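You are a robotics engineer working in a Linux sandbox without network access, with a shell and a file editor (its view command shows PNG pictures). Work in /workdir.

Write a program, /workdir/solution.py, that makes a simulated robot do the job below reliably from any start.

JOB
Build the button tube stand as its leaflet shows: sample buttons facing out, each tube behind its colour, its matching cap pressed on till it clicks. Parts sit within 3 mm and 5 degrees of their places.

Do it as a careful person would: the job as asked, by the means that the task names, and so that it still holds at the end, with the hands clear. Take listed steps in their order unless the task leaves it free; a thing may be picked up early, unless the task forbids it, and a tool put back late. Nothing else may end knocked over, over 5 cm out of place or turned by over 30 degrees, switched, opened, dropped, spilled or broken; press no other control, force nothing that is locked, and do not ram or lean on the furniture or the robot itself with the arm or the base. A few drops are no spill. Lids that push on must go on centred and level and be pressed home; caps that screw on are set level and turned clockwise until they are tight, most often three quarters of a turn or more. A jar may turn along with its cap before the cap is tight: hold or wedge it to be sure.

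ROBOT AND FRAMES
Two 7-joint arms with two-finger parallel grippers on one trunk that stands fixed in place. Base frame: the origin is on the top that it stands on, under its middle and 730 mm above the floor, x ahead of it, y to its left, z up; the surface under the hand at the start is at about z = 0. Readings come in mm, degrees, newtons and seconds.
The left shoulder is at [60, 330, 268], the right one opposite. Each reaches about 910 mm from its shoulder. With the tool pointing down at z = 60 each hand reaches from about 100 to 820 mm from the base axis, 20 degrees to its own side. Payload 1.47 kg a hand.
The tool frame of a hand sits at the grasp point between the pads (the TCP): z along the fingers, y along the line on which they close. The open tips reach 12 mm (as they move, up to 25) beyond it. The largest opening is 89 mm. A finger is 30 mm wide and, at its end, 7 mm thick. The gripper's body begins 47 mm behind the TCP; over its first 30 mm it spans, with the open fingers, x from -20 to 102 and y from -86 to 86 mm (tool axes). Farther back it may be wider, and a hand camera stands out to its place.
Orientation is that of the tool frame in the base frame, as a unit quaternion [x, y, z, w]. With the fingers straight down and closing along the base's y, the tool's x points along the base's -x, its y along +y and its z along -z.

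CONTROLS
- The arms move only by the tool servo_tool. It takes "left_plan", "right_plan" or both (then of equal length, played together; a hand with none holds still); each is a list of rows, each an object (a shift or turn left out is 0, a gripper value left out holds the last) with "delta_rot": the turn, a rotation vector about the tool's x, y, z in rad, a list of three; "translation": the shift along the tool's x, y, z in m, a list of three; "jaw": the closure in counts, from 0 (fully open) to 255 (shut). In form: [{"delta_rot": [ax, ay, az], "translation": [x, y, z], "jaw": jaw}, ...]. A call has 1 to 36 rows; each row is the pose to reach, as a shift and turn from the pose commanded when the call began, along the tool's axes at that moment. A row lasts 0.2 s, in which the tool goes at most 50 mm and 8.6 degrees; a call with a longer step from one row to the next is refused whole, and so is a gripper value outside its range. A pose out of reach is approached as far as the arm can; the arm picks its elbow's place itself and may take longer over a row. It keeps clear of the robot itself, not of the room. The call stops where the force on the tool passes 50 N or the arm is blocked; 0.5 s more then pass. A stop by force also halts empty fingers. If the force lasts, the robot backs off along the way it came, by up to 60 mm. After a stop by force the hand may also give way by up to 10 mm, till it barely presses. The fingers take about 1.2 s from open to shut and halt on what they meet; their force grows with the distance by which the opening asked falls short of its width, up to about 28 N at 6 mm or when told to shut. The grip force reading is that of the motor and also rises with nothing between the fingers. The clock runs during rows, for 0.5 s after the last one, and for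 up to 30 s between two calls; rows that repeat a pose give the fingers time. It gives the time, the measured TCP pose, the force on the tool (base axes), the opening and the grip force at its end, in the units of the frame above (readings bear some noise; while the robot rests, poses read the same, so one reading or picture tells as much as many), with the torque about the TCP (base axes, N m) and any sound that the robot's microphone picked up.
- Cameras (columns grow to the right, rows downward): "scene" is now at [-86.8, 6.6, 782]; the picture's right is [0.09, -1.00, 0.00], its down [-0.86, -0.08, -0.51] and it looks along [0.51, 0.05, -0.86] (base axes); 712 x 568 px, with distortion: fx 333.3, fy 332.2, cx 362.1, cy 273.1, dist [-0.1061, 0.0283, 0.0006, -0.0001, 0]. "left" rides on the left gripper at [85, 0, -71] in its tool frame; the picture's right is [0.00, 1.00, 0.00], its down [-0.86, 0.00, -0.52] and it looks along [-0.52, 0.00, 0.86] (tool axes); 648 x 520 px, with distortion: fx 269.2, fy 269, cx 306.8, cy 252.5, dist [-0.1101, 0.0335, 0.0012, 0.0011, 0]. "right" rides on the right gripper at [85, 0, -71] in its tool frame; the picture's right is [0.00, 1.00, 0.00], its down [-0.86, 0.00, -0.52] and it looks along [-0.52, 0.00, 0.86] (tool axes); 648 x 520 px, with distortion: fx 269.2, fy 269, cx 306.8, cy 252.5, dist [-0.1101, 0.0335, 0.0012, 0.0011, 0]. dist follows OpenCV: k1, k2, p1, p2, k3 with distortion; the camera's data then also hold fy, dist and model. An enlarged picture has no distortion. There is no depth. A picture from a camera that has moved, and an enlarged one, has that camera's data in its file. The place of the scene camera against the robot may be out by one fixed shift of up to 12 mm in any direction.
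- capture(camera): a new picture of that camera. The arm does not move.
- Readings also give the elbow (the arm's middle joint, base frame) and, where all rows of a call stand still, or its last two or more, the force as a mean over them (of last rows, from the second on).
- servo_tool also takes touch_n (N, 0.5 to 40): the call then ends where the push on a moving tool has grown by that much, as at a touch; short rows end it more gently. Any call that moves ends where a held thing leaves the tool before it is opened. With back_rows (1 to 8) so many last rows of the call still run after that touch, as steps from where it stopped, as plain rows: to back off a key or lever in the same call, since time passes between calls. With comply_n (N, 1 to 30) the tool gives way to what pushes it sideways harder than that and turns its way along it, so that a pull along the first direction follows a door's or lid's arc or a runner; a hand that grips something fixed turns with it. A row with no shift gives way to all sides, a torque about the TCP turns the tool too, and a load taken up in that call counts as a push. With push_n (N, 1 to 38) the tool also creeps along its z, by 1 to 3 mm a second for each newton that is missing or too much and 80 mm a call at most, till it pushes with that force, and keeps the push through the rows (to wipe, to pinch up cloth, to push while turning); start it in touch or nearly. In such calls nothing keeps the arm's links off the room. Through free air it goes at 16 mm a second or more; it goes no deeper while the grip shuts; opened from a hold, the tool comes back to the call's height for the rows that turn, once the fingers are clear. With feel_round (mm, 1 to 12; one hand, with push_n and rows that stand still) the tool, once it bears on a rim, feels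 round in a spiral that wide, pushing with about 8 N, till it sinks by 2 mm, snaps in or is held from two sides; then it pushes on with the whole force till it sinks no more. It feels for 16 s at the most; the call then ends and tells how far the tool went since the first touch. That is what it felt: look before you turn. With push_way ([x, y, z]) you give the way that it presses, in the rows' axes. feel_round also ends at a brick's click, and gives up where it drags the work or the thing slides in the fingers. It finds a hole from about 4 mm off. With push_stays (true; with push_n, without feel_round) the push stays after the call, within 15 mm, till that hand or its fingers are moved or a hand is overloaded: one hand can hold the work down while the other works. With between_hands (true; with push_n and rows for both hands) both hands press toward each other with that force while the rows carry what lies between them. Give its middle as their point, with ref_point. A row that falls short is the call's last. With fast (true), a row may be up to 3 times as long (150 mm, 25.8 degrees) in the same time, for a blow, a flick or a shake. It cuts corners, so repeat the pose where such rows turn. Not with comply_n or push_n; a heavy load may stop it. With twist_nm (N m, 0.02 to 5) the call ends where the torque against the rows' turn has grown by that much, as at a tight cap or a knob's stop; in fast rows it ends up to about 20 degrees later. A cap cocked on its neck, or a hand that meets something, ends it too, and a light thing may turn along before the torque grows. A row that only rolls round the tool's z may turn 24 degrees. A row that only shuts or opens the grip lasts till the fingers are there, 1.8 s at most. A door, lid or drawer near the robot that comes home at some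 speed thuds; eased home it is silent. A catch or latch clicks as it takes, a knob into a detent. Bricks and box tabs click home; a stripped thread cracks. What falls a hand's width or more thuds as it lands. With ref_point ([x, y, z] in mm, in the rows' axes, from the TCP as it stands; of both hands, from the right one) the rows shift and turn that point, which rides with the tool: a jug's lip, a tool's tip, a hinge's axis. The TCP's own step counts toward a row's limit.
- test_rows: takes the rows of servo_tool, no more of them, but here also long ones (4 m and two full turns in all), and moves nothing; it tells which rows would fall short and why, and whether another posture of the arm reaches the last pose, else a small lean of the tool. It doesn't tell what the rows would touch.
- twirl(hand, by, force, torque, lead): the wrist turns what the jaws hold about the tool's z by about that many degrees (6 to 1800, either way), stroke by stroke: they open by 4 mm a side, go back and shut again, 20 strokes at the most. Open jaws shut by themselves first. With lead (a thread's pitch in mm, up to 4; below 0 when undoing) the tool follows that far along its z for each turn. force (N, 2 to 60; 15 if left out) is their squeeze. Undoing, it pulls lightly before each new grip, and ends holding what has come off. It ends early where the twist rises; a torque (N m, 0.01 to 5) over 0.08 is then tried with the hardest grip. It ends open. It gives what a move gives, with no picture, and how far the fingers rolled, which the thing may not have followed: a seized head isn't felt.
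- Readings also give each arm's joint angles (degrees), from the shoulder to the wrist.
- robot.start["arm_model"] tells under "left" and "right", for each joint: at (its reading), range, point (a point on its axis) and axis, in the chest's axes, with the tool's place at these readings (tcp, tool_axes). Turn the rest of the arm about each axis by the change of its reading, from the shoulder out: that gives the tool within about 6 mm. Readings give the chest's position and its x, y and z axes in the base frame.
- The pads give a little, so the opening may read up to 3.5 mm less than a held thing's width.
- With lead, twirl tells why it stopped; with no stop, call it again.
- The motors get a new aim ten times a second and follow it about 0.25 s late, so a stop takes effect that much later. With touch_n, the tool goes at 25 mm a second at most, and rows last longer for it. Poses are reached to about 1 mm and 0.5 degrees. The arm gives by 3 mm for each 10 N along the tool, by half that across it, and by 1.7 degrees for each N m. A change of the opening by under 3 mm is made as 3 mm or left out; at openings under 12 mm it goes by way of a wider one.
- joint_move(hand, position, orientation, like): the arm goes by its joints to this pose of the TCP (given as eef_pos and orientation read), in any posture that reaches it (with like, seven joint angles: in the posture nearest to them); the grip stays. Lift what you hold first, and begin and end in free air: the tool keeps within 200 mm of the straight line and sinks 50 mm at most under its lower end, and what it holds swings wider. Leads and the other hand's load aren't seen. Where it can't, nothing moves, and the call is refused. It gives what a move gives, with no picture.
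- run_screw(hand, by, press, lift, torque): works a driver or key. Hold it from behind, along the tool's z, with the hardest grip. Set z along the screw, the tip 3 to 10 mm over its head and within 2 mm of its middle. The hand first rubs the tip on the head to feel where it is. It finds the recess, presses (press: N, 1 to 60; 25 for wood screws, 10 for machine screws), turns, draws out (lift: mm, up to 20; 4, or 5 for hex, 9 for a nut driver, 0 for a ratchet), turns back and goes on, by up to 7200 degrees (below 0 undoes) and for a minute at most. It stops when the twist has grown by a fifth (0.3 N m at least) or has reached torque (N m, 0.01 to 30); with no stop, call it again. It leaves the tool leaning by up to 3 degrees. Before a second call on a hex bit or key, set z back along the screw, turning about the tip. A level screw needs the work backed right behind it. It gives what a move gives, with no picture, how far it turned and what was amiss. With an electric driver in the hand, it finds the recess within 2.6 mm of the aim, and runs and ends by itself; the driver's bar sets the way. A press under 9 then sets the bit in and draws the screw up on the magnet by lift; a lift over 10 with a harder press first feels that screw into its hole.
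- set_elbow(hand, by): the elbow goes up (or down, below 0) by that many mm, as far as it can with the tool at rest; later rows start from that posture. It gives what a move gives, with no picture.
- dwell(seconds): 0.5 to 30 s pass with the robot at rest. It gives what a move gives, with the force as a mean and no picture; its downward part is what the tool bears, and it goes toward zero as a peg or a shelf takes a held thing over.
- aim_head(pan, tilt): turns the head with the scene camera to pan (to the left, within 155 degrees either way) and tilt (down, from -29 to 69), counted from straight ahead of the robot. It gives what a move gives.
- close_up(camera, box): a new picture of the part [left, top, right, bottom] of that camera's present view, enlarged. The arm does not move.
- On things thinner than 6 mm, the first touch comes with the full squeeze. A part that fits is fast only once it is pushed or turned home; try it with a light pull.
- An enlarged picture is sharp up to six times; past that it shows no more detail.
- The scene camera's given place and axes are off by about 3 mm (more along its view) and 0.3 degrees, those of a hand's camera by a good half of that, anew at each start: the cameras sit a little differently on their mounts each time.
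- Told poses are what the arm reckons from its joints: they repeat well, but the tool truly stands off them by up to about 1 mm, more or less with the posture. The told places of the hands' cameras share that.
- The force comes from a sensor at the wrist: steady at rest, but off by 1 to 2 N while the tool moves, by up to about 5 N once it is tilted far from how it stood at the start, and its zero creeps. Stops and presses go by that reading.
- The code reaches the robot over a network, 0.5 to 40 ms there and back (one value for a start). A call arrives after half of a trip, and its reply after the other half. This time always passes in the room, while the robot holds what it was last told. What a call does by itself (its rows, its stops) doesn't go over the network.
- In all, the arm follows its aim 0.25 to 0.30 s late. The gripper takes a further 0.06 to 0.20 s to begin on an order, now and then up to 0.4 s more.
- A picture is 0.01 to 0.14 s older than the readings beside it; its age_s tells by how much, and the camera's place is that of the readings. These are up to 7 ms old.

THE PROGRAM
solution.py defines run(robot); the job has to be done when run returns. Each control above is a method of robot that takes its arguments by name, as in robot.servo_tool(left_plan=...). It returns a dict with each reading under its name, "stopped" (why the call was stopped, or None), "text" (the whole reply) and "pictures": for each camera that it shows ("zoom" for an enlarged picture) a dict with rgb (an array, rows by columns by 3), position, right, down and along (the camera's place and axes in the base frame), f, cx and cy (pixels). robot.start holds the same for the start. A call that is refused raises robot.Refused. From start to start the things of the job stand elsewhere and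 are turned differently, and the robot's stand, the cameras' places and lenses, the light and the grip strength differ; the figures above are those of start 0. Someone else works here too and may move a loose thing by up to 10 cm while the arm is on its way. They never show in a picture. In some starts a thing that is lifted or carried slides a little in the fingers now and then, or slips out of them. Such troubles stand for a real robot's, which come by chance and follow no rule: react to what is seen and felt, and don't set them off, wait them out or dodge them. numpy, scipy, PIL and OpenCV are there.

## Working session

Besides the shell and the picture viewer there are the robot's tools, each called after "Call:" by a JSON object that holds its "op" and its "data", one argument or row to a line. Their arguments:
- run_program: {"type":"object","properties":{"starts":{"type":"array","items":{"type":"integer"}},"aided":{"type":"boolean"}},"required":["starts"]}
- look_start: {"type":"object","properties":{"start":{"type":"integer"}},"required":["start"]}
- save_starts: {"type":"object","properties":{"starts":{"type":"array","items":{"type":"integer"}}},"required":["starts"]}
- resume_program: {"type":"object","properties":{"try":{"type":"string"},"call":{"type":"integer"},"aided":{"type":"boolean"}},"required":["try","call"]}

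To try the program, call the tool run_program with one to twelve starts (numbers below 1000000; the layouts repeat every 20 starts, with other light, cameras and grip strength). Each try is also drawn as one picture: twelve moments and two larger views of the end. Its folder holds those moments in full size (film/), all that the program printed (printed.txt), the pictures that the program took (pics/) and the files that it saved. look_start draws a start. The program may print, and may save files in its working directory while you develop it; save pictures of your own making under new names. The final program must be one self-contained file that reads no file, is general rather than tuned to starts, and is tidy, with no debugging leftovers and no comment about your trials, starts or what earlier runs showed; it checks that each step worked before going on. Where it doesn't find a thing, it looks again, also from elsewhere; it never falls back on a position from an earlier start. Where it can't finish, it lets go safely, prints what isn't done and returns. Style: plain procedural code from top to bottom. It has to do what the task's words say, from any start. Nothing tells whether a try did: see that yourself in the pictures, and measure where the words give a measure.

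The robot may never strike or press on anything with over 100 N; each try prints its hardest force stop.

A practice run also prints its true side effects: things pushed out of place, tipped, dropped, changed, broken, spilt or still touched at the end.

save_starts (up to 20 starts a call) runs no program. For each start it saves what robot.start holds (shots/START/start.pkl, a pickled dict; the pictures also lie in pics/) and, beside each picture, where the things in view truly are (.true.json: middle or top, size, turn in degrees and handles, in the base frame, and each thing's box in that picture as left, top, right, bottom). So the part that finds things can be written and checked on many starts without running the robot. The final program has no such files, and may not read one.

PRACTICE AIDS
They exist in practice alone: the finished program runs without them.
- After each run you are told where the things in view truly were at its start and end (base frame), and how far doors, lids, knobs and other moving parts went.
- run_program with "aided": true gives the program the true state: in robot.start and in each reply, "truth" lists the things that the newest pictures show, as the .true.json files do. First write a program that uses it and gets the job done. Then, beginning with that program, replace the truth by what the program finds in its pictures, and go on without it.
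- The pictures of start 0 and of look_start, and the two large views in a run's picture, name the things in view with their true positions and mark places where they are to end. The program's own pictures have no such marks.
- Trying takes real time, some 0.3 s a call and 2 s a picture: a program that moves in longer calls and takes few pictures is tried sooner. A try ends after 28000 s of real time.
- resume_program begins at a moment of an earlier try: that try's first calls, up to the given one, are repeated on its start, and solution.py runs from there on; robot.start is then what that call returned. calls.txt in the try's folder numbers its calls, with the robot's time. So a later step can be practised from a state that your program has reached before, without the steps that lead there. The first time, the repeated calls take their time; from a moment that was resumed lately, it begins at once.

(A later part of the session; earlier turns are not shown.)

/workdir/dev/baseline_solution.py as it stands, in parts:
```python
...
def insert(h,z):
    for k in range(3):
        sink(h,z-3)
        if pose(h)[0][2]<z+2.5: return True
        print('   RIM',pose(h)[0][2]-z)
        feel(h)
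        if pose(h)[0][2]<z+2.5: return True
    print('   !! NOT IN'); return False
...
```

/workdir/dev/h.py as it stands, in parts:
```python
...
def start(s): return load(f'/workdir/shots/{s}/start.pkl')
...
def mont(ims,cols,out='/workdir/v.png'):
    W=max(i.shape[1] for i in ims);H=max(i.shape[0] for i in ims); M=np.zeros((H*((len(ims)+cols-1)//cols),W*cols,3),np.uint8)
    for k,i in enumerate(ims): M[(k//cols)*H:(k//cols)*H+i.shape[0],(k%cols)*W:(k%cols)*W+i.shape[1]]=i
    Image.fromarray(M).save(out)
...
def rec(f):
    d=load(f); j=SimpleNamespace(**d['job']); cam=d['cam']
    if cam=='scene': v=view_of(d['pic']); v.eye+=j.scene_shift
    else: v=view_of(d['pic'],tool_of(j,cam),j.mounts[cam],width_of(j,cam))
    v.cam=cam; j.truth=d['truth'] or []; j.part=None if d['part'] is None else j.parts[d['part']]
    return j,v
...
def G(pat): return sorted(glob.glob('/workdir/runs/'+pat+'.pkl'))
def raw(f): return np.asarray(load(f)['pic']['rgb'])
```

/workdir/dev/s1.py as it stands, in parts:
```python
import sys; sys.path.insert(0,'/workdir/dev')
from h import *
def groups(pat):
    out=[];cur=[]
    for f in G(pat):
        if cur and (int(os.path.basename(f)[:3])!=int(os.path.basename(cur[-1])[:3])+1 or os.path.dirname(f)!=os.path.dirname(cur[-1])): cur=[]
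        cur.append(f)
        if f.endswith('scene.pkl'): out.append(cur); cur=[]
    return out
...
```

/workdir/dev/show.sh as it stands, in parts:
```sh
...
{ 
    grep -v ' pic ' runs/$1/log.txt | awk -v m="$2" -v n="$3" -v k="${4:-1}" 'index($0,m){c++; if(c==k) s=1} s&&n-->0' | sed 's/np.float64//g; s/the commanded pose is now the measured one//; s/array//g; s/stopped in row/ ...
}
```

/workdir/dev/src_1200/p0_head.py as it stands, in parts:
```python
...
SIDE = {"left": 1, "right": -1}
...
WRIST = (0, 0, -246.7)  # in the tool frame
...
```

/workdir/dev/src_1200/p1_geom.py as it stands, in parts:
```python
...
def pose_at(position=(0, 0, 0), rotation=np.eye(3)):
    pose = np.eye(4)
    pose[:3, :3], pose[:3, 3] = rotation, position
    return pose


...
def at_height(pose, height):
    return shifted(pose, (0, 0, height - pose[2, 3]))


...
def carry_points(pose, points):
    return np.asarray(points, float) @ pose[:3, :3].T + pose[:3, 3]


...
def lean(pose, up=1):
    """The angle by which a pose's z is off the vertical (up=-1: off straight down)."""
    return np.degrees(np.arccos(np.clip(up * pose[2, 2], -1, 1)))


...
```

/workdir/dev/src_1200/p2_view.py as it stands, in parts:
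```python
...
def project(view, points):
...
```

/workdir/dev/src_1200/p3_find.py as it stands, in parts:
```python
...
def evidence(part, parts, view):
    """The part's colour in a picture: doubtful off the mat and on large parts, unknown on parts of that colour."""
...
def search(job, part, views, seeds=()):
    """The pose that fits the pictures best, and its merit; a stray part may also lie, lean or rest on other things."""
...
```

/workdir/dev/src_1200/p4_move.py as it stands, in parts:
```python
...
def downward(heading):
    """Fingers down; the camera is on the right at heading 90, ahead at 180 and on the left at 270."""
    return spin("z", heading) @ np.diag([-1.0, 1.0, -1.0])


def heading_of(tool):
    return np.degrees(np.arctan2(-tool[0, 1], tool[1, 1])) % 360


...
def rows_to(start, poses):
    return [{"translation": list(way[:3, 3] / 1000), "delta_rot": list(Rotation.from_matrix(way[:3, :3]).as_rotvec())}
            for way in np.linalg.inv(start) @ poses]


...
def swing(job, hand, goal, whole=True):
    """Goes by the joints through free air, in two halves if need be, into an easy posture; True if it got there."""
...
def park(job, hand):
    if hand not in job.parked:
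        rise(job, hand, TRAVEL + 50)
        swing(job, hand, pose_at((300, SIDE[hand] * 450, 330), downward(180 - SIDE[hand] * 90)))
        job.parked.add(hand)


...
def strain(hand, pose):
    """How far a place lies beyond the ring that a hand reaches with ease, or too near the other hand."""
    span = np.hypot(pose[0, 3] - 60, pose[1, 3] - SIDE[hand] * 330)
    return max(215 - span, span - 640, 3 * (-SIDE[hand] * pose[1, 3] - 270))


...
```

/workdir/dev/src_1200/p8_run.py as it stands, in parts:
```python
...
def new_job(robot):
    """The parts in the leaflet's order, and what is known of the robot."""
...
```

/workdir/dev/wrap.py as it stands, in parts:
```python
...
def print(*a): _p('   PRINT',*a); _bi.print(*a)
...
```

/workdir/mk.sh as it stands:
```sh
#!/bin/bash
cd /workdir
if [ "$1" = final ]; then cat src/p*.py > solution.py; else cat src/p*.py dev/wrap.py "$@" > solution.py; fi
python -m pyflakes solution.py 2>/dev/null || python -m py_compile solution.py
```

```bash
cd /workdir && c() { sed 's/array//g; s/np.float64//g; s/  */ /g' runs/$1/log.txt | grep -v ' pic ' ; }; c 040_start59 | awk '/DROP/{s=1} s' | sed -n 14,62p | cut -c1-230; echo ------; c 040_start64 | grep -B8 -A8 'upper ar' | cut -c1-250 | head -40; grep -h -o 'blocked ([^)]*)' runs/040_*/log.txt runs/040_*/calls.txt | sort | uniq -c; grep -h REFUSED runs/040_*/log.txt | sort | uniq -c
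```

```text
 track base sup 0.93 moved [-0.9 -0.75 -0. ] no truth
 42 r 96.8 joint at [ 299.8 -450.2 329.9] hd 270.2 ln 0.1 F [0.2, -0.2, 0.3] w 88.8 J [ -27 -42 0 136 0 86 -117] 
 43 l 100.4 joint at [ 230.2 -278. 220. ] hd 90.0 ln 0.0 F [-0.2, 0.5, 0.2] w 25.2 J [ 74 33 0 72 0 74 -16] 
 44 l 103.6 servo at [ 229.8 -278. 220. ] hd 90.0 ln 0.0 F [0.0, 0.4, 0.2] w 88.4 J [ 74 33 0 72 0 74 -16] 
 46 l 106.6 servo at [ 255.6 -243. 220.1] hd 180.0 ln 0.2 F [-0.7, 0.8, 0.7] w 88.4 J [ 83 28 -15 82 8 71 67] 
 48 l 109.7 servo at [ 230.5 -208.1 220.6] hd 270.3 ln 0.3 F [-0.1, 0.7, 0.3] w 88.4 J [ 98 21 -30 94 11 68 155] 
 50 l 115.8 joint at [299.5 450.2 329.9] hd 90.2 ln 0.4 F [-0.4, 0.5, 0.4] w 88.4 J [ -27 -42 0 136 0 86 -117] 
 search end piece merit 0.56 (([ 229.58, -191.51, 29.7 ]), ([ 65.95, -3.61, 170.65])) err [ 0.58 0.49 -0.3 ] yaw -9.35 tilt 66.0/65
 !! relocate end piece True
 !! found_in_seat end piece False
 grip (False, (66.0), (4.1), (-2.3))
 52 r 138.1 joint at [ 226.6 -225.4 205. ] hd 80.7 ln 24.4 F [0.1, -0.1, 0.0] w 88.8 J [ 18 -74 -12 172 12 75 111] 
 53 r 139.0 servo at [ 226.1 -225.4 155.1] hd 80.7 ln 24.5 F [0.0, -0.2, 0.6] w 65.9 J [ 16 -74 -14 180 12 68 108] 
 54 r 142.5 servo at [ 227.8 -224.8 96. ] hd 80.7 ln 24.3 F [0.2, -0.3, 0.0] w 65.9 J [ 47 -116 -87 181 -71 96 153] {'touch_n': 6} 
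 !! pick end piece False
 !! take end piece False
 55 r 144.1 servo at [ 227.2 -225.5 205.1] hd 80.7 ln 24.1 F [0.3, -0.3, 0.0] w 65.9 J [ 64 -101 -46 170 -35 87 158] 
 56 r 150.2 joint at [ 300.4 -449.8 329.4] hd 270.2 ln 0.3 F [0.2, -0.1, 0.4] w 65.9 J [ -27 -41 0 135 0 86 -117] 
 57 l 154.3 joint at [278.3 -0.4 219.8] hd 180.0 ln 0.1 F [-0.2, 0.7, 0.4] w 88.4 J [ 54 -14 3 132 1 61 56] 
 58 l 155.1 servo at [278.6 -0.2 219.8] hd 179.9 ln 0.1 F [-0.1, 0.8, 0.5] w 88.4 J [ 54 -14 3 133 1 61 56] 
 track base sup 0.92 moved [ 1.74 0.55 -0. ] no truth
 60 l 158.4 servo at [ 229.8 -227. 219.9] hd 89.8 ln 0.2 F [-0.4, 0.5, 0.7] w 88.4 J [ 61 23 14 89 -6 69 -13] 
 62 l 161.5 servo at [ 264.8 -190.8 219.4] hd 180.0 ln 0.3 F [-0.2, 0.4, 0.9] w 88.4 J [69 18 0 96 0 67 68] 
 64 l 164.6 servo at [ 230.3 -156.5 220.5] hd 270.1 ln 0.3 F [-0.2, -0.1, 0.6] w 88.4 J [ 77 9 -6 107 1 64 160] 
 66 l 170.8 joint at [300.2 450.2 330. ] hd 90.2 ln 0.2 F [-0.1, 0.3, 0.7] w 88.4 J [ -27 -42 0 135 0 86 -117] 
 search end piece merit 0.56 (([ 229.65, -192.14, 29. ]), ([ 65.97, -3.62, 170.65])) err [ 0.65 -0.14 -1. ] yaw -9.35 tilt 66.0/65
 !! relocate end piece True
 !! found_in_seat end piece False
 grip (False, (66.0), (3.3), (-9.2))
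 68 r 192.8 joint at [ 226.6 -226.2 205.1] hd 80.6 ln 24.4 F [0.0, -0.6, 0.0] w 65.9 J [ 12 -73 -7 172 17 77 106] 
 69 r 193.7 servo at [ 226.6 -226. 155.1] hd 80.7 ln 24.5 F [0.1, -0.5, -0.1] w 65.9 J [ 11 -72 -8 180 18 69 102] 
 70 r 197.3 servo at [ 227.5 -225.7 95.3] hd 80.7 ln 24.3 F [0.0, -0.2, -0.1] w 65.9 J [ 47 -116 -88 181 -71 96 152] {'touch_n': 6} 
 !! pick end piece False
 !! take end piece False
 71 r 198.8 servo at [ 227.4 -226.4 206. ] hd 80.5 ln 24.0 F [0.2, -0.4, -0.3] w 65.9 J [ 64 -100 -46 170 -35 87 158] 
 72 r 200.0 joint at [ 234.9 -230.7 213.7] hd 83.5 ln 23.0 F [-0.1, -0.6, -0.2] w 65.9 J [ 64 -96 -44 168 -33 86 153] stopped (right hand): the arm was blocked (forearm on something outsid 
 track base sup 0.87 moved [-1.94 -1.65 -0. ] no truth
 74 r 202.4 joint at [ 236.9 -231.8 216.5] hd 85.7 ln 23.3 F [0.2, 0.0, -0.1] w 65.9 J [ 62 -95 -43 167 -32 85 149] stopped (right hand): the arm was blocked; the commanded pose is now t 
 REFUSED joint_move it found no way there; nothing moved
 75 l 204.7 joint at [262.7 92.3 271.5] hd 90.2 ln 0.4 F [-0.3, 0.3, 0.6] w 88.4 J [ 49 -33 1 139 0 73 -40] 
 REFUSED joint_move it found no way there; nothing moved
 77 l 207.9 servo at [ 260.7 -174. 223.2] hd 175.2 ln 4.6 F [-0.9, 1.5, -1.0] w 88.4 J [ 49 11 20 106 -4 59 66] stopped in row 12 (right hand): the force on the tool passed its limit 
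 79 l 211.0 servo at [ 231. -156.7 222.8] hd 270.8 ln 1.5 F [0.0, 0.1, 0.5] w 88.4 J [ 58 10 14 105 -3 66 164] 
 81 l 217.3 joint at [299.8 450.2 329.9] hd 90.2 ln 0.2 F [-0.4, 0.1, 0.5] w 88.4 J [ -27 -42 0 135 0 86 -117] 
 search end piece merit 0.48 (([ 229.31, -192.59, 29.4 ]), ([ 65.36, -2.43, 170.72])) err [ 0.31 -0.59 -0.6 ] yaw -9.28 tilt 65.4/65
 !! relocate end piece True
 !! found_in_seat end piece False
 grip (False, (66.0), (3.2), (-15.9))
 REFUSED joint_move it found no way there; nothing moved
------
 129 r 359.6 servo at [ 220.7 -238.8 89.7] hd 90.8 ln 16.3 F [-0.1, 0.1, -0.2] w 65.5 J [ 55 -116 -80 181 -71 102 148] {'touch_n': 6} 
 track end piece sup 0.75 moved [-2.04 -2.57 0.02] err [-2.05 -2.23 1.05] yaw 0.30 tilt 104.0/104
 131 r 360.6 servo at [ 220.7 -238.9 89.7] hd 90.8 ln 16.2 F [-0.2, -0.1, -0.1] w 65.5 J [ 55 -116 -80 181 -71 102 148] 
 132 r 361.3 servo at [ 221.6 -237.9 85.7] hd 90.8 ln 16.1 F [-0.2, -0.2, -0.1] w 65.5 J [ 55 -116 -82 181 -73 102 148] {'touch_n': 6} 
 133 r 362.1 servo at [ 220.7 -239.7 87.8] hd 90.2 ln 15.6 F [-0.1, 0.1, -0.3] w 65.5 J [ 55 -116 -81 181 -72 102 149] 
 !! pick end piece False
 !! take end piece False
 134 r 363.2 servo at [ 221.7 -240.1 155.7] hd 90.1 ln 15.5 F [0.1, -0.1, 0.0] w 65.5 J [ 67 -106 -53 174 -48 96 153] 
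 135 r 364.9 servo at [ 221.3 -238.6 155.4] hd 90.4 ln 16.1 F [0.0, 0.2, -0.1] w 88.5 J [ 67 -106 -54 174 -48 95 153] stopped in row 2 (right hand): the arm was blocked (upper arm on somet 
 track base sup 0.88 moved [-0.88 -3.54 0. ] no truth
 137 r 367.2 servo at [ 221.3 -239.1 175.8] hd 90.1 ln 15.9 F [0.4, -0.2, -2.5] w 88.5 J [ 68 -102 -47 171 -42 94 153] stopped in row 2 (right hand): the arm was blocked (forearm on somethi 
 138 r 373.1 joint at [ 299.8 -450. 329.6] hd 269.8 ln 0.2 F [-0.2, -0.1, -0.3] w 88.5 J [ -27 -42 0 135 0 86 -117] 
 REFUSED joint_move it found no way there; nothing moved
 139 l 375.4 joint at [262.8 80.4 271.4] hd 90.2 ln 0.4 F [-0.6, 0.5, 0.2] w 87.9 J [ 50 -31 1 138 0 73 -39] 
 REFUSED joint_move it found no way there; nothing moved
 141 l 378.4 servo at [ 252.8 -214.8 219.6] hd 180.1 ln 0.2 F [-0.6, 0.6, 0.2] w 87.9 J [55 22 18 91 -7 68 75] 
 143 l 381.4 servo at [ 229.9 -179.4 219.6] hd 270.0 ln 0.2 F [-0.4, 0.2, 0.5] w 87.9 J [ 64 13 9 102 -2 65 163] 
     86    REFUSED joint_move it found no way there; nothing moved
```

```bash
cd /workdir && grep -h -B3 'left the tool' runs/0{12,13,14,15,16,17,18,19,20,36}_*/log.txt 2>/dev/null | grep -v ' pic ' | sed 's/array//g; s/np.float64//g; s/  */ /g; s/ J \[[^]]*\]//; s/(left hand): //; s/(right hand): //' | cut -c1-130 | head -90; head -5 runs/040_start59/calls.txt
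```

```text
l 79.8 [438. 0. 56.] at [437.1 -0.3 55.5] [-0.08 0.24 90.4 ] F [0.0, 0.3, 0.4] M [-0.05, 0.0, 0.01] w 30.0 0.0 E [176 231 524] 
l 81.1 at [437.2 -0.3 55.5] [-0.08 -0.24 90.32] F [-0.3, 0.0, 0.4] M [-0.03, -0.06, 0.02] w 10.5 28.1 E [176 230 523] 
l 82.7 [438. 0. 150.] at [437.8 0.8 150.2] [-0.24 0.24 90.32] F [-0.1, -0.2, -0.4] M [0.02, -0.01, 0.01] w 10.5 28.3 E [141 262 54
l 84.6 [203.8 0. 150. ] at [280.3 1.4 150.4] [ 0.08 -0.08 89.84] F [-0.1, -0.2, 0.1] M [0.02, -0.02, 0.01] w 0.0 20.6 E [ 61 316 5
 !! LOST? sample strip stopped in row 7 the held thing left the tool; the commanded pose is now the measured one thud
--
l 189.3 [365. 295. 100.] at [364.5 295.3 99.3] [ 0. 0. 89.68] F [0.1, -0.2, 0.2] M [0.02, 0.02, 0.01] w 42.9 0.0 E [ 17 356 561] 
l 190.6 at [364.5 295.3 99.2] [ 0. -0.32 89.68] F [0.1, -0.1, 0.9] M [-0.01, 0.04, 0.0] w 28.1 24.7 E [ 17 355 561] 
l 192.4 [365. 295. 210.] at [365. 294.7 210.2] [-0.24 0.08 90.16] F [0.3, -0.2, -0.4] M [0.02, 0.05, 0.0] w 28.1 24.9 E [-45 373 5
l 194.2 [246.5 115.9 210. ] at [264.8 144.6 210.3] [-0.41 -0.07 92.11] F [0.1, 0.0, 0.1] M [0.01, 0.04, 0.01] w 0.0 15.4 E [-73 39
 !! LOST? orange button tube stopped in row 7 the held thing left the tool; the commanded pose is now the measured one thud
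--
l 235.5 [365. 225. 100.] at [365.5 224.9 99.9] [-0.4 -0.08 89.6 ] F [0.2, -0.2, 0.0] M [0.03, 0.03, 0.01] w 42.2 0.0 E [ 32 340 56
l 236.9 at [365.4 225. 99.8] [-0.4 -0.08 89.6 ] F [0.2, -0.1, 0.2] M [0.01, 0.0, 0.01] w 28.1 25.3 E [ 32 340 564] 
l 238.6 [365. 225. 210.] at [364.9 225.7 210.9] [ 0. 0. 90.16] F [0.3, 0.0, -0.2] M [0.01, 0.05, -0.01] w 28.1 24.6 E [-27 361 551
l 240.2 [ 257.5 -123.9 210. ] at [319.7 77.2 210. ] [-0.08 0.08 91.13] F [0.3, -0.5, 0.2] M [0.06, 0.05, -0.01] w 0.0 18.6 E [ 5 3
 !! LOST? black button tube stopped in row 6 the held thing left the tool; the commanded pose is now the measured one thud
--
l 134.0 [350. 275. 100.] at [349.8 274.6 100.3] [-0.32 -0.16 89.84] F [-0.2, 0.1, 0.2] M [-0.02, -0.02, 0.0] w 42.8 0.2 E [ -3 327
l 135.3 at [349.7 274.6 100.3] [-0.24 -0.08 89.84] F [-0.4, 0.2, 0.2] M [-0.05, -0.04, 0.0] w 27.9 27.7 E [ -3 327 559] 
l 137.1 [350. 275. 210.] at [349. 275.4 209.9] [ 0. -0.16 89.92] F [-0.2, 0.4, -0.4] M [-0.08, -0.04, -0.01] w 27.9 27.6 E [-65 32
l 138.2 [302. 128. 210.] at [323.3 189.3 210.3] [-0.16 -0.16 90.08] F [0.3, 0.2, 0.1] M [-0.05, 0.04, 0.0] w 0.0 15.3 E [-68 336 5
 !! LOST? pink button tube stopped in row 4 the held thing left the tool; the commanded pose is now the measured one thud
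--
l 98.4 [438. 0. 90.] at [438.2 -1.4 90.4] [ 0.16 -0. 90.16] F [0.3, 0.3, 0.4] M [-0.05, 0.03, 0.01] w 30.5 0.0 E [162 241 533] 
l 100.3 [438. 0. 56.] at [437.7 0.7 56.2] [ 0.16 -0. 90.16] F [0.4, 0.3, 0.3] M [-0.05, 0.04, 0.01] w 30.5 0.1 E [175 231 524] 
l 101.7 at [437.5 0.4 56. ] [-0.41 -0.08 90.16] F [0.8, 0.3, 0.1] M [-0.08, 0.09, 0.0] w 10.5 28.4 E [174 231 524] 
l 103.0 [438. 0. 150.] at [438.6 -0. 140.5] [-0.08 0.08 90.16] F [0.1, -0.1, 0.4] M [0.02, 0.0, 0.01] w 0.0 20.9 E [145 257 544] s
 !! LOST? sample strip stopped in row 5 the held thing left the tool; the commanded pose is now the measured one None
--
 19 l 40.4 servo at [ 221.9 -244.8 75.2] hd 181.3 ln 0.2 F [0.2, 0.0, 0.2] w 40.7 {'touch_n': 6} 
 20 l 41.8 servo at [ 221.9 -244.7 75.1] hd 181.4 ln 0.2 F [0.0, 0.1, 0.4] w 11.8 
 21 l 42.8 servo at [ 221.9 -245. 110.3] hd 181.4 ln 0.1 F [0.1, 0.1, -0.3] w 11.8 
 22 l 44.2 servo at [ 208.7 -154.6 110.8] hd 180.2 ln 0.3 F [0.3, 0.1, 0.1] w 0.0 stopped in row 4 the held thing left the tool; t
--
 71 r 126.0 servo at [ 488. -197.7 90.7] hd 89.7 ln 0.2 F [-0.3, -0.2, -0.2] w 30.4 
 72 r 127.9 servo at [ 487.9 -197.7 55.9] hd 89.7 ln 0.2 F [0.1, 0.1, -0.2] w 30.4 {'touch_n': 6} 
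 73 r 129.2 servo at [ 487.8 -197.8 55.7] hd 89.8 ln 0.2 F [-0.1, 0.1, 0.0] w 10.4 
 74 r 130.8 servo at [ 487.8 -197.8 145.5] hd 89.8 ln 0.1 F [0.0, 0.1, 0.0] w 0.0 stopped in row 5 the held thing left the tool; t
--
 195 l 344.5 servo at [402.2 219.2 100.1] hd 99.1 ln 0.3 F [0.2, 0.0, 0.1] w 27.6 
 196 l 347.0 servo at [401.8 218.7 217. ] hd 99.1 ln 0.2 F [0.4, 0.0, -0.6] w 27.2 
 197 l 350.2 servo at [ 365.4 -151. 216.8] hd 89.4 ln 0.3 F [0.2, 0.0, -0.6] w 27.2 
 198 l 351.6 servo at [ 302.9 -151.9 217.1] hd 89.4 ln 0.2 F [-0.1, 0.0, 0.0] w 0.0 stopped in row 3 the held thing left the tool;
--
 39 l 88.7 servo at [ 219.2 -244.8 110.5] hd 179.8 ln 0.3 F [-0.5, 0.1, -0.4] w 40.2 
 40 l 90.7 servo at [ 218.4 -244.7 74.9] hd 179.7 ln 0.4 F [-0.1, 0.3, -0.1] w 40.2 {'touch_n': 6} 
 41 l 92.2 servo at [ 218.4 -244.7 74.8] hd 179.7 ln 0.4 F [-0.2, 0.3, -0.3] w 11.9 
 42 l 93.7 servo at [ 218.5 -244. 116.6] hd 179.7 ln 0.4 F [-0.5, 0.5, 0.1] w 0.0 stopped in row 3 the held thing left the tool; t
--
 323 l 831.4 servo at [263.3 -9.2 98.8] hd 87.7 ln 2.9 F [1.2, 0.1, -0.6] w 68.2 {'touch_n': 6} 
 324 l 833.3 servo at [263.3 -9.2 99. ] hd 87.2 ln 2.9 F [1.4, 0.6, -0.4] w 52.1 
 by_top True
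 325 l 834.6 servo at [263.4 -10.5 135.9] hd 87.2 ln 3.0 F [1.2, 0.6, -0.5] w 32.9 stopped in row 2 the held thing left the tool; 
1 2.6 s joint_move
2 5.5 s joint_move
3 5.5 s capture
4 8.8 s joint_move
5 9.5 s servo_tool
```

```bash
cd /workdir && python - <<'E'
import sys; sys.path.insert(0,'dev')
from h import *
st=start(0); m=st['arm_model']['left']
print({k:(v if k!='joints' else None) for k,v in m.items()} if isinstance(m,dict) else m)
for q in (m['joints'] if isinstance(m,dict) and 'joints' in m else []): print(q)
for f in ['040_start59/*end_piece_relocate_scene','040_start60/*end_piece_relocate_scene','040_start61/*end_piece_relocate_scene','040_start62/*end_piece_relocate_scene','040_start63/*end_piece_relocate_scene']:
    last=None
    for g in G(f)[1:]:
        j,_=rec(g); p=j.part
        if p.kind!='end' or not p.failed_grips: continue
        t=p.failed_grips[-1]; key=(t[:3,3].round(-1).tolist(),round(heading_of(t),-1))
        if key==last: continue
        last=key; w=carry_points(t,WRIST)
        print(g[14:30],'tool',t[:3,3].round(),'hd',round(heading_of(t)),'ln',round(lean(t,-1)),'wrist',w.round(),{h:round(strain(h,pose_at(w))) for h in SIDE})
E
```

```text
{'at': [61.42, -26.38, -23.35, 121.84, -10.22, 82.73, -138.38], 'range': [[-175.0, 175.0], [-116.0, 118.0], [-175.0, 175.0], [-3.0, 181.0], [-175.0, 175.0], [-95.0, 178.0], [-175.0, 175.0]], 'point': [[60.0, 330.0, 0.0], [60.0, 330.0, 0.0], [-2.3, 444.3, 262.5], [36.7, 416.4, 283.9], [307.2, 194.8, 316.4], [307.2, 194.8, 316.4], [364.0, 144.3, 219.5]], 'axis': [[0.0, 0.0, -1.0], [0.8781, 0.4784, 0.0], [0.2125, -0.3901, -0.8959], [0.6363, 0.7511, -0.1761], [-0.7421, 0.6583, 0.1261], [0.6636, 0.7481, -0.0001], [-0.0003, 0.0004, 1.0]], 'slides': [False, False, False, False, False, False, False], 'tcp':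 [364.1, 144.3, 69.7], 'tool_axes': [[-1.0, -0.0008, -0.0003], [-0.0008, 1.0, -0.0004], [0.0003, -0.0004, -1.0]]}
040_start59/018_ tool [ 227. -211.   39.] hd 81 ln 24 wrist [ 225. -312.  264.] {'left': 127, 'right': 49}
040_start59/079_ tool [194. 211.  37.] hd 270 ln 27 wrist [191. 324. 256.] {'left': 83, 'right': 163}
040_start59/094_ tool [175. 204.  32.] hd 272 ln 1 wrist [177. 202. 278.] {'left': 41, 'right': -95}
040_start59/109_ tool [175. 214.  41.] hd 272 ln 29 wrist [171. 335. 256.] {'left': 104, 'right': 195}
040_start59/114_ tool [176. 204.  32.] hd 271 ln 1 wrist [179. 200. 279.] {'left': 38, 'right': -97}
040_start60/023_ tool [193. 215.  48.] hd 274 ln 11 wrist [191. 262. 290.] {'left': 68, 'right': -24}
040_start60/033_ tool [192. 228.  54.] hd 274 ln 42 wrist [180. 392. 238.] {'left': 80, 'right': 365}
040_start60/038_ tool [193. 216.  48.] hd 274 ln 11 wrist [190. 265. 289.] {'left': 70, 'right': -16}
040_start60/043_ tool [192. 228.  55.] hd 274 ln 41 wrist [181. 390. 240.] {'left': 80, 'right': 361}
040_start60/053_ tool [167. 212.  39.] hd 270 ln 14 wrist [111. 193. 279.] {'left': 69, 'right': -115}
040_start60/071_ tool [ 216. -149.   64.] hd 83 ln 30 wrist [ 199. -271.  278.] {'left': 3, 'right': 64}
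040_start61/043_ tool [172. 285.  23.] hd 243 ln 1 wrist [169. 285. 269.] {'left': 97, 'right': 45}
040_start61/048_ tool [177. 294.  32.] hd 243 ln 30 wrist [230. 406. 246.] {'left': 29, 'right': 407}
040_start61/053_ tool [172. 284.  22.] hd 244 ln 0 wrist [171. 283. 269.] {'left': 94, 'right': 39}
040_start61/058_ tool [177. 294.  32.] hd 243 ln 30 wrist [227. 405. 247.] {'left': 32, 'right': 405}
040_start61/063_ tool [172. 285.  23.] hd 243 ln 0 wrist [171. 285. 269.] {'left': 95, 'right': 45}
040_start61/068_ tool [177. 294.  32.] hd 243 ln 30 wrist [231. 404. 246.] {'left': 29, 'right': 401}
040_start61/073_ tool [172. 284.  23.] hd 243 ln 1 wrist [171. 282. 269.] {'left': 94, 'right': 36}
040_start61/078_ tool [177. 294.  31.] hd 243 ln 30 wrist [233. 405. 245.] {'left': 27, 'right': 404}
040_start62/018_ tool [ 203. -213.   38.] hd 98 ln 25 wrist [ 220. -315.  262.] {'left': 136, 'right': 54}
040_start62/038_ tool [ 180. -205.   32.] hd 93 ln 1 wrist [ 174. -202.  279.] {'left': -96, 'right': 44}
040_start62/043_ tool [ 181. -205.   33.] hd 93 ln 2 wrist [ 190. -205.  279.] {'left': -89, 'right': 35}
040_start62/053_ tool [ 182. -217.   40.] hd 93 ln 32 wrist [ 198. -346.  250.] {'left': 228, 'right': 76}
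040_start62/058_ tool [ 180. -206.   32.] hd 93 ln 1 wrist [ 184. -206.  279.] {'left': -90, 'right': 40}
040_start63/046_ tool [ 259. -208.   67.] hd 359 ln 9 wrist [ 221. -208.  311.] {'left': -78, 'right': 13}
040_start63/051_ tool [ 248. -208.   61.] hd 359 ln 38 wrist [  97. -206.  256.] {'left': -103, 'right': 85}
040_start63/056_ tool [ 259. -208.   66.] hd 359 ln 8 wrist [ 224. -209.  310.] {'left': -77, 'right': 11}
040_start63/061_ tool [ 247. -208.   60.] hd 359 ln 38 wrist [  95. -208.  254.] {'left': -101, 'right': 88}
040_start63/066_ tool [ 259. -208.   67.] hd 359 ln 8 wrist [ 224. -209.  312.] {'left': -77, 'right': 11}
```

```bash
cd /workdir && cat > dev/xR.py <<'E'
def run(robot):
    job=new_job(robot)
    for h in SIDE: park(job,h)
    hand='right'
    swing(job,hand,pose_at((300,0,220),downward(180)))
    def T(goals):
        r=robot.test_rows(**{hand+'_plan':rows_to(job.aims[hand],np.array(goals))})
        return r
    g=pose_at((175,204,32),downward(272))
    r=T([at_height(g,205),g]); _bi.print({k:v for k,v in r.items() if k!='text'}); _bi.print(r['text'])
    g=pose_at((175,204,32),downward(90))
    r=T([at_height(g,205),g]); _bi.print(r['text'])
    g=pose_at((120,280,32),downward(90))
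    r=T([at_height(g,205),g]); _bi.print(r['text'])
    g=pose_at((175,-204,32),downward(180))
    r=T([at_height(g,205),g]); _bi.print(r['text'])
    g=pose_at((259,208,67),downward(1))
    r=T([at_height(g,205),g]); _bi.print(r['text'])
    t0=_tm.time(); T([g]); _bi.print(_tm.time()-t0, robot.dwell(seconds=0.5)['clock'], job.now['clock'])
E
./mk.sh dev/xR.py
```

```text
(no output)
```

Call:
{"op": "run_program", "data": {
  "starts": [0],
  "aided": true
}}

```text
start 0: the program ran to its end; ended at 11 s after 10 calls; force stops 0; side effects: none; picture: runs/041_start0/film.png
truly, at the start (base frame, mm): holed plate middle [355.0, 0.0, 26.0], turned -90.0 degrees; sample strip middle [438.0, 0.0, 31.0], turned -90.0 degrees; end piece middle [220.0, 245.0, 45.0], turned -90.0 degrees; end piece middle [220.0, -245.0, 45.0], turned -90.0 degrees; orange button tube middle [365.0, 295.0, 54.0], turned -90.0 degrees; pink button tube middle [300.0, 225.0, 54.0], turned -90.0 degrees; purple button tube middle [430.0, 295.0, 54.0], turned -90.0 degrees; blue button tube middle [300.0, 365.0, 54.0], turned -90.0 degrees; teal button tube middle [365.0, 365.0, 54.0], turned -90.0 degrees; white button tube middle [300.0, 295.0, 54.0], turned -90.0 degrees; black button tube middle [365.0, 225.0, 54.0], turned -90.0 degrees; orange tube cap middle [300.0, -295.0, 19.0], turned -90.0 degrees; pink tube cap middle [384.0, -365.0, 19.0], turned 150.0 degrees; purple tube cap middle [365.0, -225.0, 19.0], turned -90.0 degrees; blue tube cap middle [433.0, -277.0, 19.0], turned 91.0 degrees; teal tube cap middle [300.0, -225.0, 19.0], turned -90.0 degrees
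truly, at the end (base frame, mm): holed plate middle [355.0, 0.0, 26.0], turned -90.0 degrees; sample strip middle [438.0, 0.0, 31.0], turned -90.0 degrees; end piece middle [220.0, 245.0, 45.0], turned -90.0 degrees; end piece middle [220.0, -245.0, 45.0], turned -90.0 degrees; orange button tube middle [365.0, 295.0, 54.0], turned -90.0 degrees; pink button tube middle [300.0, 225.0, 54.0], turned -90.0 degrees; purple button tube middle [430.0, 295.0, 54.0], turned -90.0 degrees; blue button tube middle [300.0, 365.0, 54.0], turned -90.0 degrees; teal button tube middle [365.0, 365.0, 54.0], turned -90.0 degrees; white button tube middle [300.0, 295.0, 54.0], turned -90.0 degrees; black button tube middle [365.0, 225.0, 54.0], turned -90.0 degrees; orange tube cap middle [300.0, -295.0, 19.0], turned -90.0 degrees; pink tube cap middle [384.0, -365.0, 19.0], turned 150.0 degrees; purple tube cap middle [365.0, -225.0, 19.0], turned -90.0 degrees; blue tube cap middle [433.0, -277.0, 19.0], turned 91.0 degrees; teal tube cap middle [300.0, -225.0, 19.0], turned -90.0 degrees
90.0], 'yaw': -90.0, 'tilt': 0, 'foot_top_z': [9.0, 99.0]}, {'name': 'pink button tube', 'centre': [300.0, 225.0, 54.0], 'size': [28.0, 28.0, 90.0], 'yaw': -90.0, 'tilt': 0, 'foot_top_z': [9.0, 99.0]}, {'name': 'purple button tube', 'centre': [430.0, 295.0, 54.0], 'size': [28.0, 28.0, 90.0], 'yaw': -90.0, 'tilt': 0, 'foot_top_z': [9.0, 99.0]}, {'name': 'blue button tube', 'centre': [300.0, 365.0, 54.0], 'size': [28.0, 28.0, 90.0], 'yaw': -90.0, 'tilt': 0, 'foot_top_z': [9.0, 99.0]}, {'name': 'teal button tube', 'centre': [365.0, 365.0, 54.0], 'size': [28.0, 28.0, 90.0], 'yaw': -90.0, 'tilt': 0, 'foot_top_z': [9.0, 99.0]}, {'name': 'white button tube', 'centre': [300.0, 295.0, 54.0], 'size': [28.0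, 28.0, 90.0], 'yaw': -90.0, 'tilt': 0, 'foot_top_z': [9.0, 99.0]}, {'name': 'black button tube', 'centre': [365.0, 225.0, 54.0], 'size': [28.0, 28.0, 90.0], 'yaw': -90.0, 'tilt': 0, 'foot_top_z': [9.0, 99.0]}, {'name': 'orange tube cap', 'centre': [300.0, -295.0, 19.0], 'size': [33.0, 33.0, 21.0], 'yaw': -90.0, 'tilt': 0, 'foot_top_z': [9.0, 30.0]}, {'name': 'pink tube cap', 'centre': [384.0, -365.0, 19.0], 'size': [33.0, 33.0, 21.0], 'yaw': 150.0, 'tilt': 0, 'foot_top_z': [9.0, 30.0]}, {'name': 'purple tube cap', 'centre': [365.0, -225.0, 19.0], 'size': [33.0, 33.0, 21.0], 'yaw': -90.0, 'tilt': 0, 'foot_top_z': [9.0, 30.0]}, {'name': 'blue tube cap', 'centre': [433.0, -277.0, 19.0], 'size': [33.0, 33.0, 21.0], 'yaw': 91.0, 'tilt': 0, 'foot_top_z': [9.0, 30.0]}, {'name': 'teal tube cap', 'centre': [300.0, -225.0, 19.0], 'size': [33.0, 33.0, 21.0], 'yaw': -90.0, 'tilt': 0, 'foot_top_z': [9.0, 30.0]}], 'pictures': {}}
right hand would fall short: row 1, 2 (row 1: the arm would meet the other arm; short by 33.0 mm and 12.0 degrees; another posture of the arm reaches the last pose)
right hand would fall short: row 1, 2 (row 1: the arm would meet the other arm; short by 13.0 mm and 5.0 degrees; another posture of the arm reaches the last pose)
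right hand would fall short: row 1, 2 (row 1: the arm would meet the other arm; short by 110.0 mm and 30.0 degrees; no clear posture reaches the last pose from here)
right hand would fall short: row 2 (row 2: joint 2, 4 at its end (1 is at the shoulder); short by 14.0 mm and 0.0 degrees; another posture of the arm reaches the last pose)
right hand would fall short: row 1, 2 (row 1: the arm would meet the robot's body; short by 42.0 mm and 36.0 degrees; another posture of the arm reaches the last pose)
1.6422767639160156 10.7 9.5
```

```bash
cd /workdir && cat > dev/xR.py <<'E'
import re as _re
def run(robot):
    job=new_job(robot)
    for h in SIDE: park(job,h)
    hand='right'; out=open('map.txt','w')
    def T(goals):
        return robot.test_rows(**{hand+'_plan':rows_to(job.aims[hand],np.array(goals))})['text'].split('\n')[0]
    for pk,hd in (((300,450,330),90),((430,470,330),90),((420,330,420),180),((200,560,330),90)):
        swing(job,hand,pose_at((300,-100,220),downward(180)))
        ok=swing(job,'left',pose_at(pk,downward(hd)))
        _bi.print('PARK',pk,ok,job.now['left_joint angles'],job.now['left_elbow'],file=out)
        for heading in (90,180,270,340):
            swing(job,hand,pose_at((280,0,220),downward(heading)))
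            for z in (205,130,35):
                line=[]
                for x in (90,130,170,210,250):
                    ys=list(range(60,361,20))
                    t=T([pose_at((x,y,z),downward(heading)) for y in ys])
                    m=_re.search(r'row (\d+): ([^;]*)',t)
                    line.append(f"x{x}:"+(f"{ys[int(m[1])-1]-20}{'o' if 'other' in m[2] else 'b' if 'body' in m[2] else 'j'}" if m else 'all'))
                _bi.print(heading,z,*line,file=out,flush=True)
E
./mk.sh dev/xR.py
```

```text
(no output)
```

Call:
{"op": "run_program", "data": {
  "starts": [0],
  "aided": true
}}

```text
start 0: the program ran to its end; ended at 76 s after 266 calls; force stops 0; side effects: none; picture: runs/042_start0/film.png
truly, at the start (base frame, mm): holed plate middle [355.0, 0.0, 26.0], turned -90.0 degrees; sample strip middle [438.0, 0.0, 31.0], turned -90.0 degrees; end piece middle [220.0, 245.0, 45.0], turned -90.0 degrees; end piece middle [220.0, -245.0, 45.0], turned -90.0 degrees; orange button tube middle [365.0, 295.0, 54.0], turned -90.0 degrees; pink button tube middle [300.0, 225.0, 54.0], turned -90.0 degrees; purple button tube middle [430.0, 295.0, 54.0], turned -90.0 degrees; blue button tube middle [300.0, 365.0, 54.0], turned -90.0 degrees; teal button tube middle [365.0, 365.0, 54.0], turned -90.0 degrees; white button tube middle [300.0, 295.0, 54.0], turned -90.0 degrees; black button tube middle [365.0, 225.0, 54.0], turned -90.0 degrees; orange tube cap middle [300.0, -295.0, 19.0], turned -90.0 degrees; pink tube cap middle [384.0, -365.0, 19.0], turned 150.0 degrees; purple tube cap middle [365.0, -225.0, 19.0], turned -90.0 degrees; blue tube cap middle [433.0, -277.0, 19.0], turned 91.0 degrees; teal tube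 cap middle [300.0, -225.0, 19.0], turned -90.0 degrees
truly, at the end (base frame, mm): holed plate middle [355.0, 0.0, 26.0], turned -90.0 degrees; sample strip middle [438.0, 0.0, 31.0], turned -90.0 degrees; end piece middle [220.0, 245.0, 45.0], turned -90.0 degrees; end piece middle [220.0, -245.0, 45.0], turned -90.0 degrees; orange button tube middle [365.0, 295.0, 54.0], turned -90.0 degrees; pink button tube middle [300.0, 225.0, 54.0], turned -90.0 degrees; purple button tube middle [430.0, 295.0, 54.0], turned -90.0 degrees; blue button tube middle [300.0, 365.0, 54.0], turned -90.0 degrees; teal button tube middle [365.0, 365.0, 54.0], turned -90.0 degrees; white button tube middle [300.0, 295.0, 54.0], turned -90.0 degrees; black button tube middle [365.0, 225.0, 54.0], turned -90.0 degrees; orange tube cap middle [300.0, -295.0, 19.0], turned -90.0 degrees; pink tube cap middle [384.0, -365.0, 19.0], turned 150.0 degrees; purple tube cap middle [365.0, -225.0, 19.0], turned -90.0 degrees; blue tube cap middle [433.0, -277.0, 19.0], turned 91.0 degrees; teal tube cap middle [300.0, -225.0, 19.0], turned -90.0 degrees
```

```bash
cd /workdir; cat runs/042_start0/map.txt
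```

```text
PARK (300, 450, 330) True [-27.1, -41.4, 0.4, 135.3, 0.3, 86.1, -116.9] [-77.0, 259.0, 521.9]
90 205 x90:120j x130:140o x170:180o x210:200o x250:320o
90 130 x90:140o x130:140o x170:180o x210:300o x250:340o
90 35 x90:140o x130:160o x170:200o x210:280o x250:all
180 205 x90:100o x130:120o x170:180o x210:340j x250:320o
180 130 x90:120o x130:140o x170:180o x210:all x250:340o
180 35 x90:140o x130:160o x170:200o x210:all x250:all
270 205 x90:60o x130:80o x170:180o x210:200o x250:320o
270 130 x90:120o x130:120o x170:180o x210:300o x250:340o
270 35 x90:140o x130:160o x170:200o x210:280o x250:all
340 205 x90:120o x130:140o x170:120o x210:140o x250:320o
340 130 x90:140o x130:160o x170:160o x210:180o x250:340o
340 35 x90:140o x130:160o x170:200o x210:240b x250:all
PARK (430, 470, 330) True [-19.7, -16.4, -1.0, 117.0, -0.3, 79.3, -110.7] [29.0, 320.0, 563.9]
90 205 x90:120j x130:140o x170:180o x210:200o x250:340j
90 130 x90:140o x130:140o x170:180o x210:300o x250:all
90 35 x90:140o x130:160o x170:200o x210:280b x250:all
180 205 x90:100o x130:120o x170:180o x210:340j x250:340j
180 130 x90:140o x130:160o x170:180o x210:all x250:all
180 35 x90:140o x130:160o x170:200o x210:all x250:all
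270 205 x90:80o x130:100o x170:180o x210:200o x250:340j
270 130 x90:100o x130:120o x170:180o x210:300o x250:all
270 35 x90:140o x130:160o x170:200o x210:280b x250:all
340 205 x90:120o x130:140o x170:140o x210:140o x250:340j
340 130 x90:140o x130:160o x170:160o x210:200o x250:all
340 35 x90:140o x130:160o x170:200o x210:240b x250:all
PARK (420, 330, 420) False [-6.8, -19.0, -0.5, 110.1, 0.0, 89.3, -36.0] [14.0, 325.1, 562.0]
90 205 x90:120j x130:160o x170:180o x210:240o x250:340j
90 130 x90:140o x130:160o x170:240o x210:300o x250:all
90 35 x90:160o x130:180o x170:240b x210:280b x250:all
180 205 x90:100o x130:160o x170:200o x210:340j x250:340j
180 130 x90:140o x130:160o x170:200o x210:all x250:all
180 35 x90:160o x130:180o x170:260o x210:all x250:all
270 205 x90:80o x130:120o x170:180o x210:240o x250:340j
270 130 x90:100o x130:160o x170:240o x210:300o x250:all
270 35 x90:160o x130:180o x170:240b x210:280b x250:all
340 205 x90:120o x130:140o x170:140o x210:180o x250:340j
340 130 x90:140o x130:160o x170:160o x210:240o x250:all
340 35 x90:160o x130:180o x170:220b x210:240b x250:all
PARK (200, 560, 330) True [-54.4, -41.3, -2.8, 135.1, -1.8, 86.2, -146.4] [-32.0, 206.0, 523.1]
90 205 x90:100o x130:120o x170:160o x210:200o x250:220o
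90 130 x90:120o x130:140o x170:180o x210:220o x250:all
90 35 x90:140o x130:160o x170:180o x210:240o x250:340o
180 205 x90:120o x130:120o x170:140o x210:200o x250:340j
180 130 x90:120o x130:140o x170:160o x210:220o x250:all
180 35 x90:140o x130:160o x170:180o x210:240o x250:all
270 205 x90:80o x130:80o x170:100o x210:200o x250:220o
270 130 x90:120o x130:140o x170:160o x210:200o x250:all
270 35 x90:140o x130:160o x170:180o x210:240o x250:all
340 205 x90:120o x130:120o x170:140o x210:140o x250:160o
340 130 x90:120o x130:140o x170:180o x210:200o x250:220o
340 35 x90:140o x130:160o x170:180o x210:240o x250:all
```

```bash
cd /workdir && cat > dev/crop.py <<'E'
import sys; sys.path.insert(0,'/workdir/dev')
from s1 import *
def crops(g,P,size=300,like=None):
    ims=[]
    for f in g:
        j,v=rec(f); P=np.array(P,float); u=project(v,P).astype(int); im=raw(f); r=int(70*v.focal[0]/np.linalg.norm(P-v.eye))
        if like is not None: im=np.repeat((np.clip(evidence(j.part,j.parts[like:],v),-.3,1)*196+59).astype(np.uint8)[...,None],3,2)
        im=np.pad(im,((900,900),(900,900),(0,0))); u=np.clip(u,-500,1100)
        ims.append(cv2.resize(im[900+u[1]-r:900+u[1]+r,900+u[0]-r:900+u[0]+r],(size,size),interpolation=cv2.INTER_CUBIC))
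    return ims
E
python - <<'E'
import sys; sys.path.insert(0,'dev')
from crop import *
g62=groups('040_start62/*end_piece_relocate*'); g63=groups('040_start63/*end_piece_relocate*'); g57=groups('040_start57/*end_piece_relocate*')
print([len(g) for g in g62])
mont(crops(g62[10],(214,162,60))+crops(g62[12],(480,128,38))+crops(g63[0],(262,123,39))+crops(g57[0],(48,199,26)),4)
E
```

```text
[4, 4, 4, 4, 4, 4, 4, 4, 4, 4, 4, 5, 4, 4, 4, 5, 4, 4, 4, 4, 4, 4, 4, 4]
```

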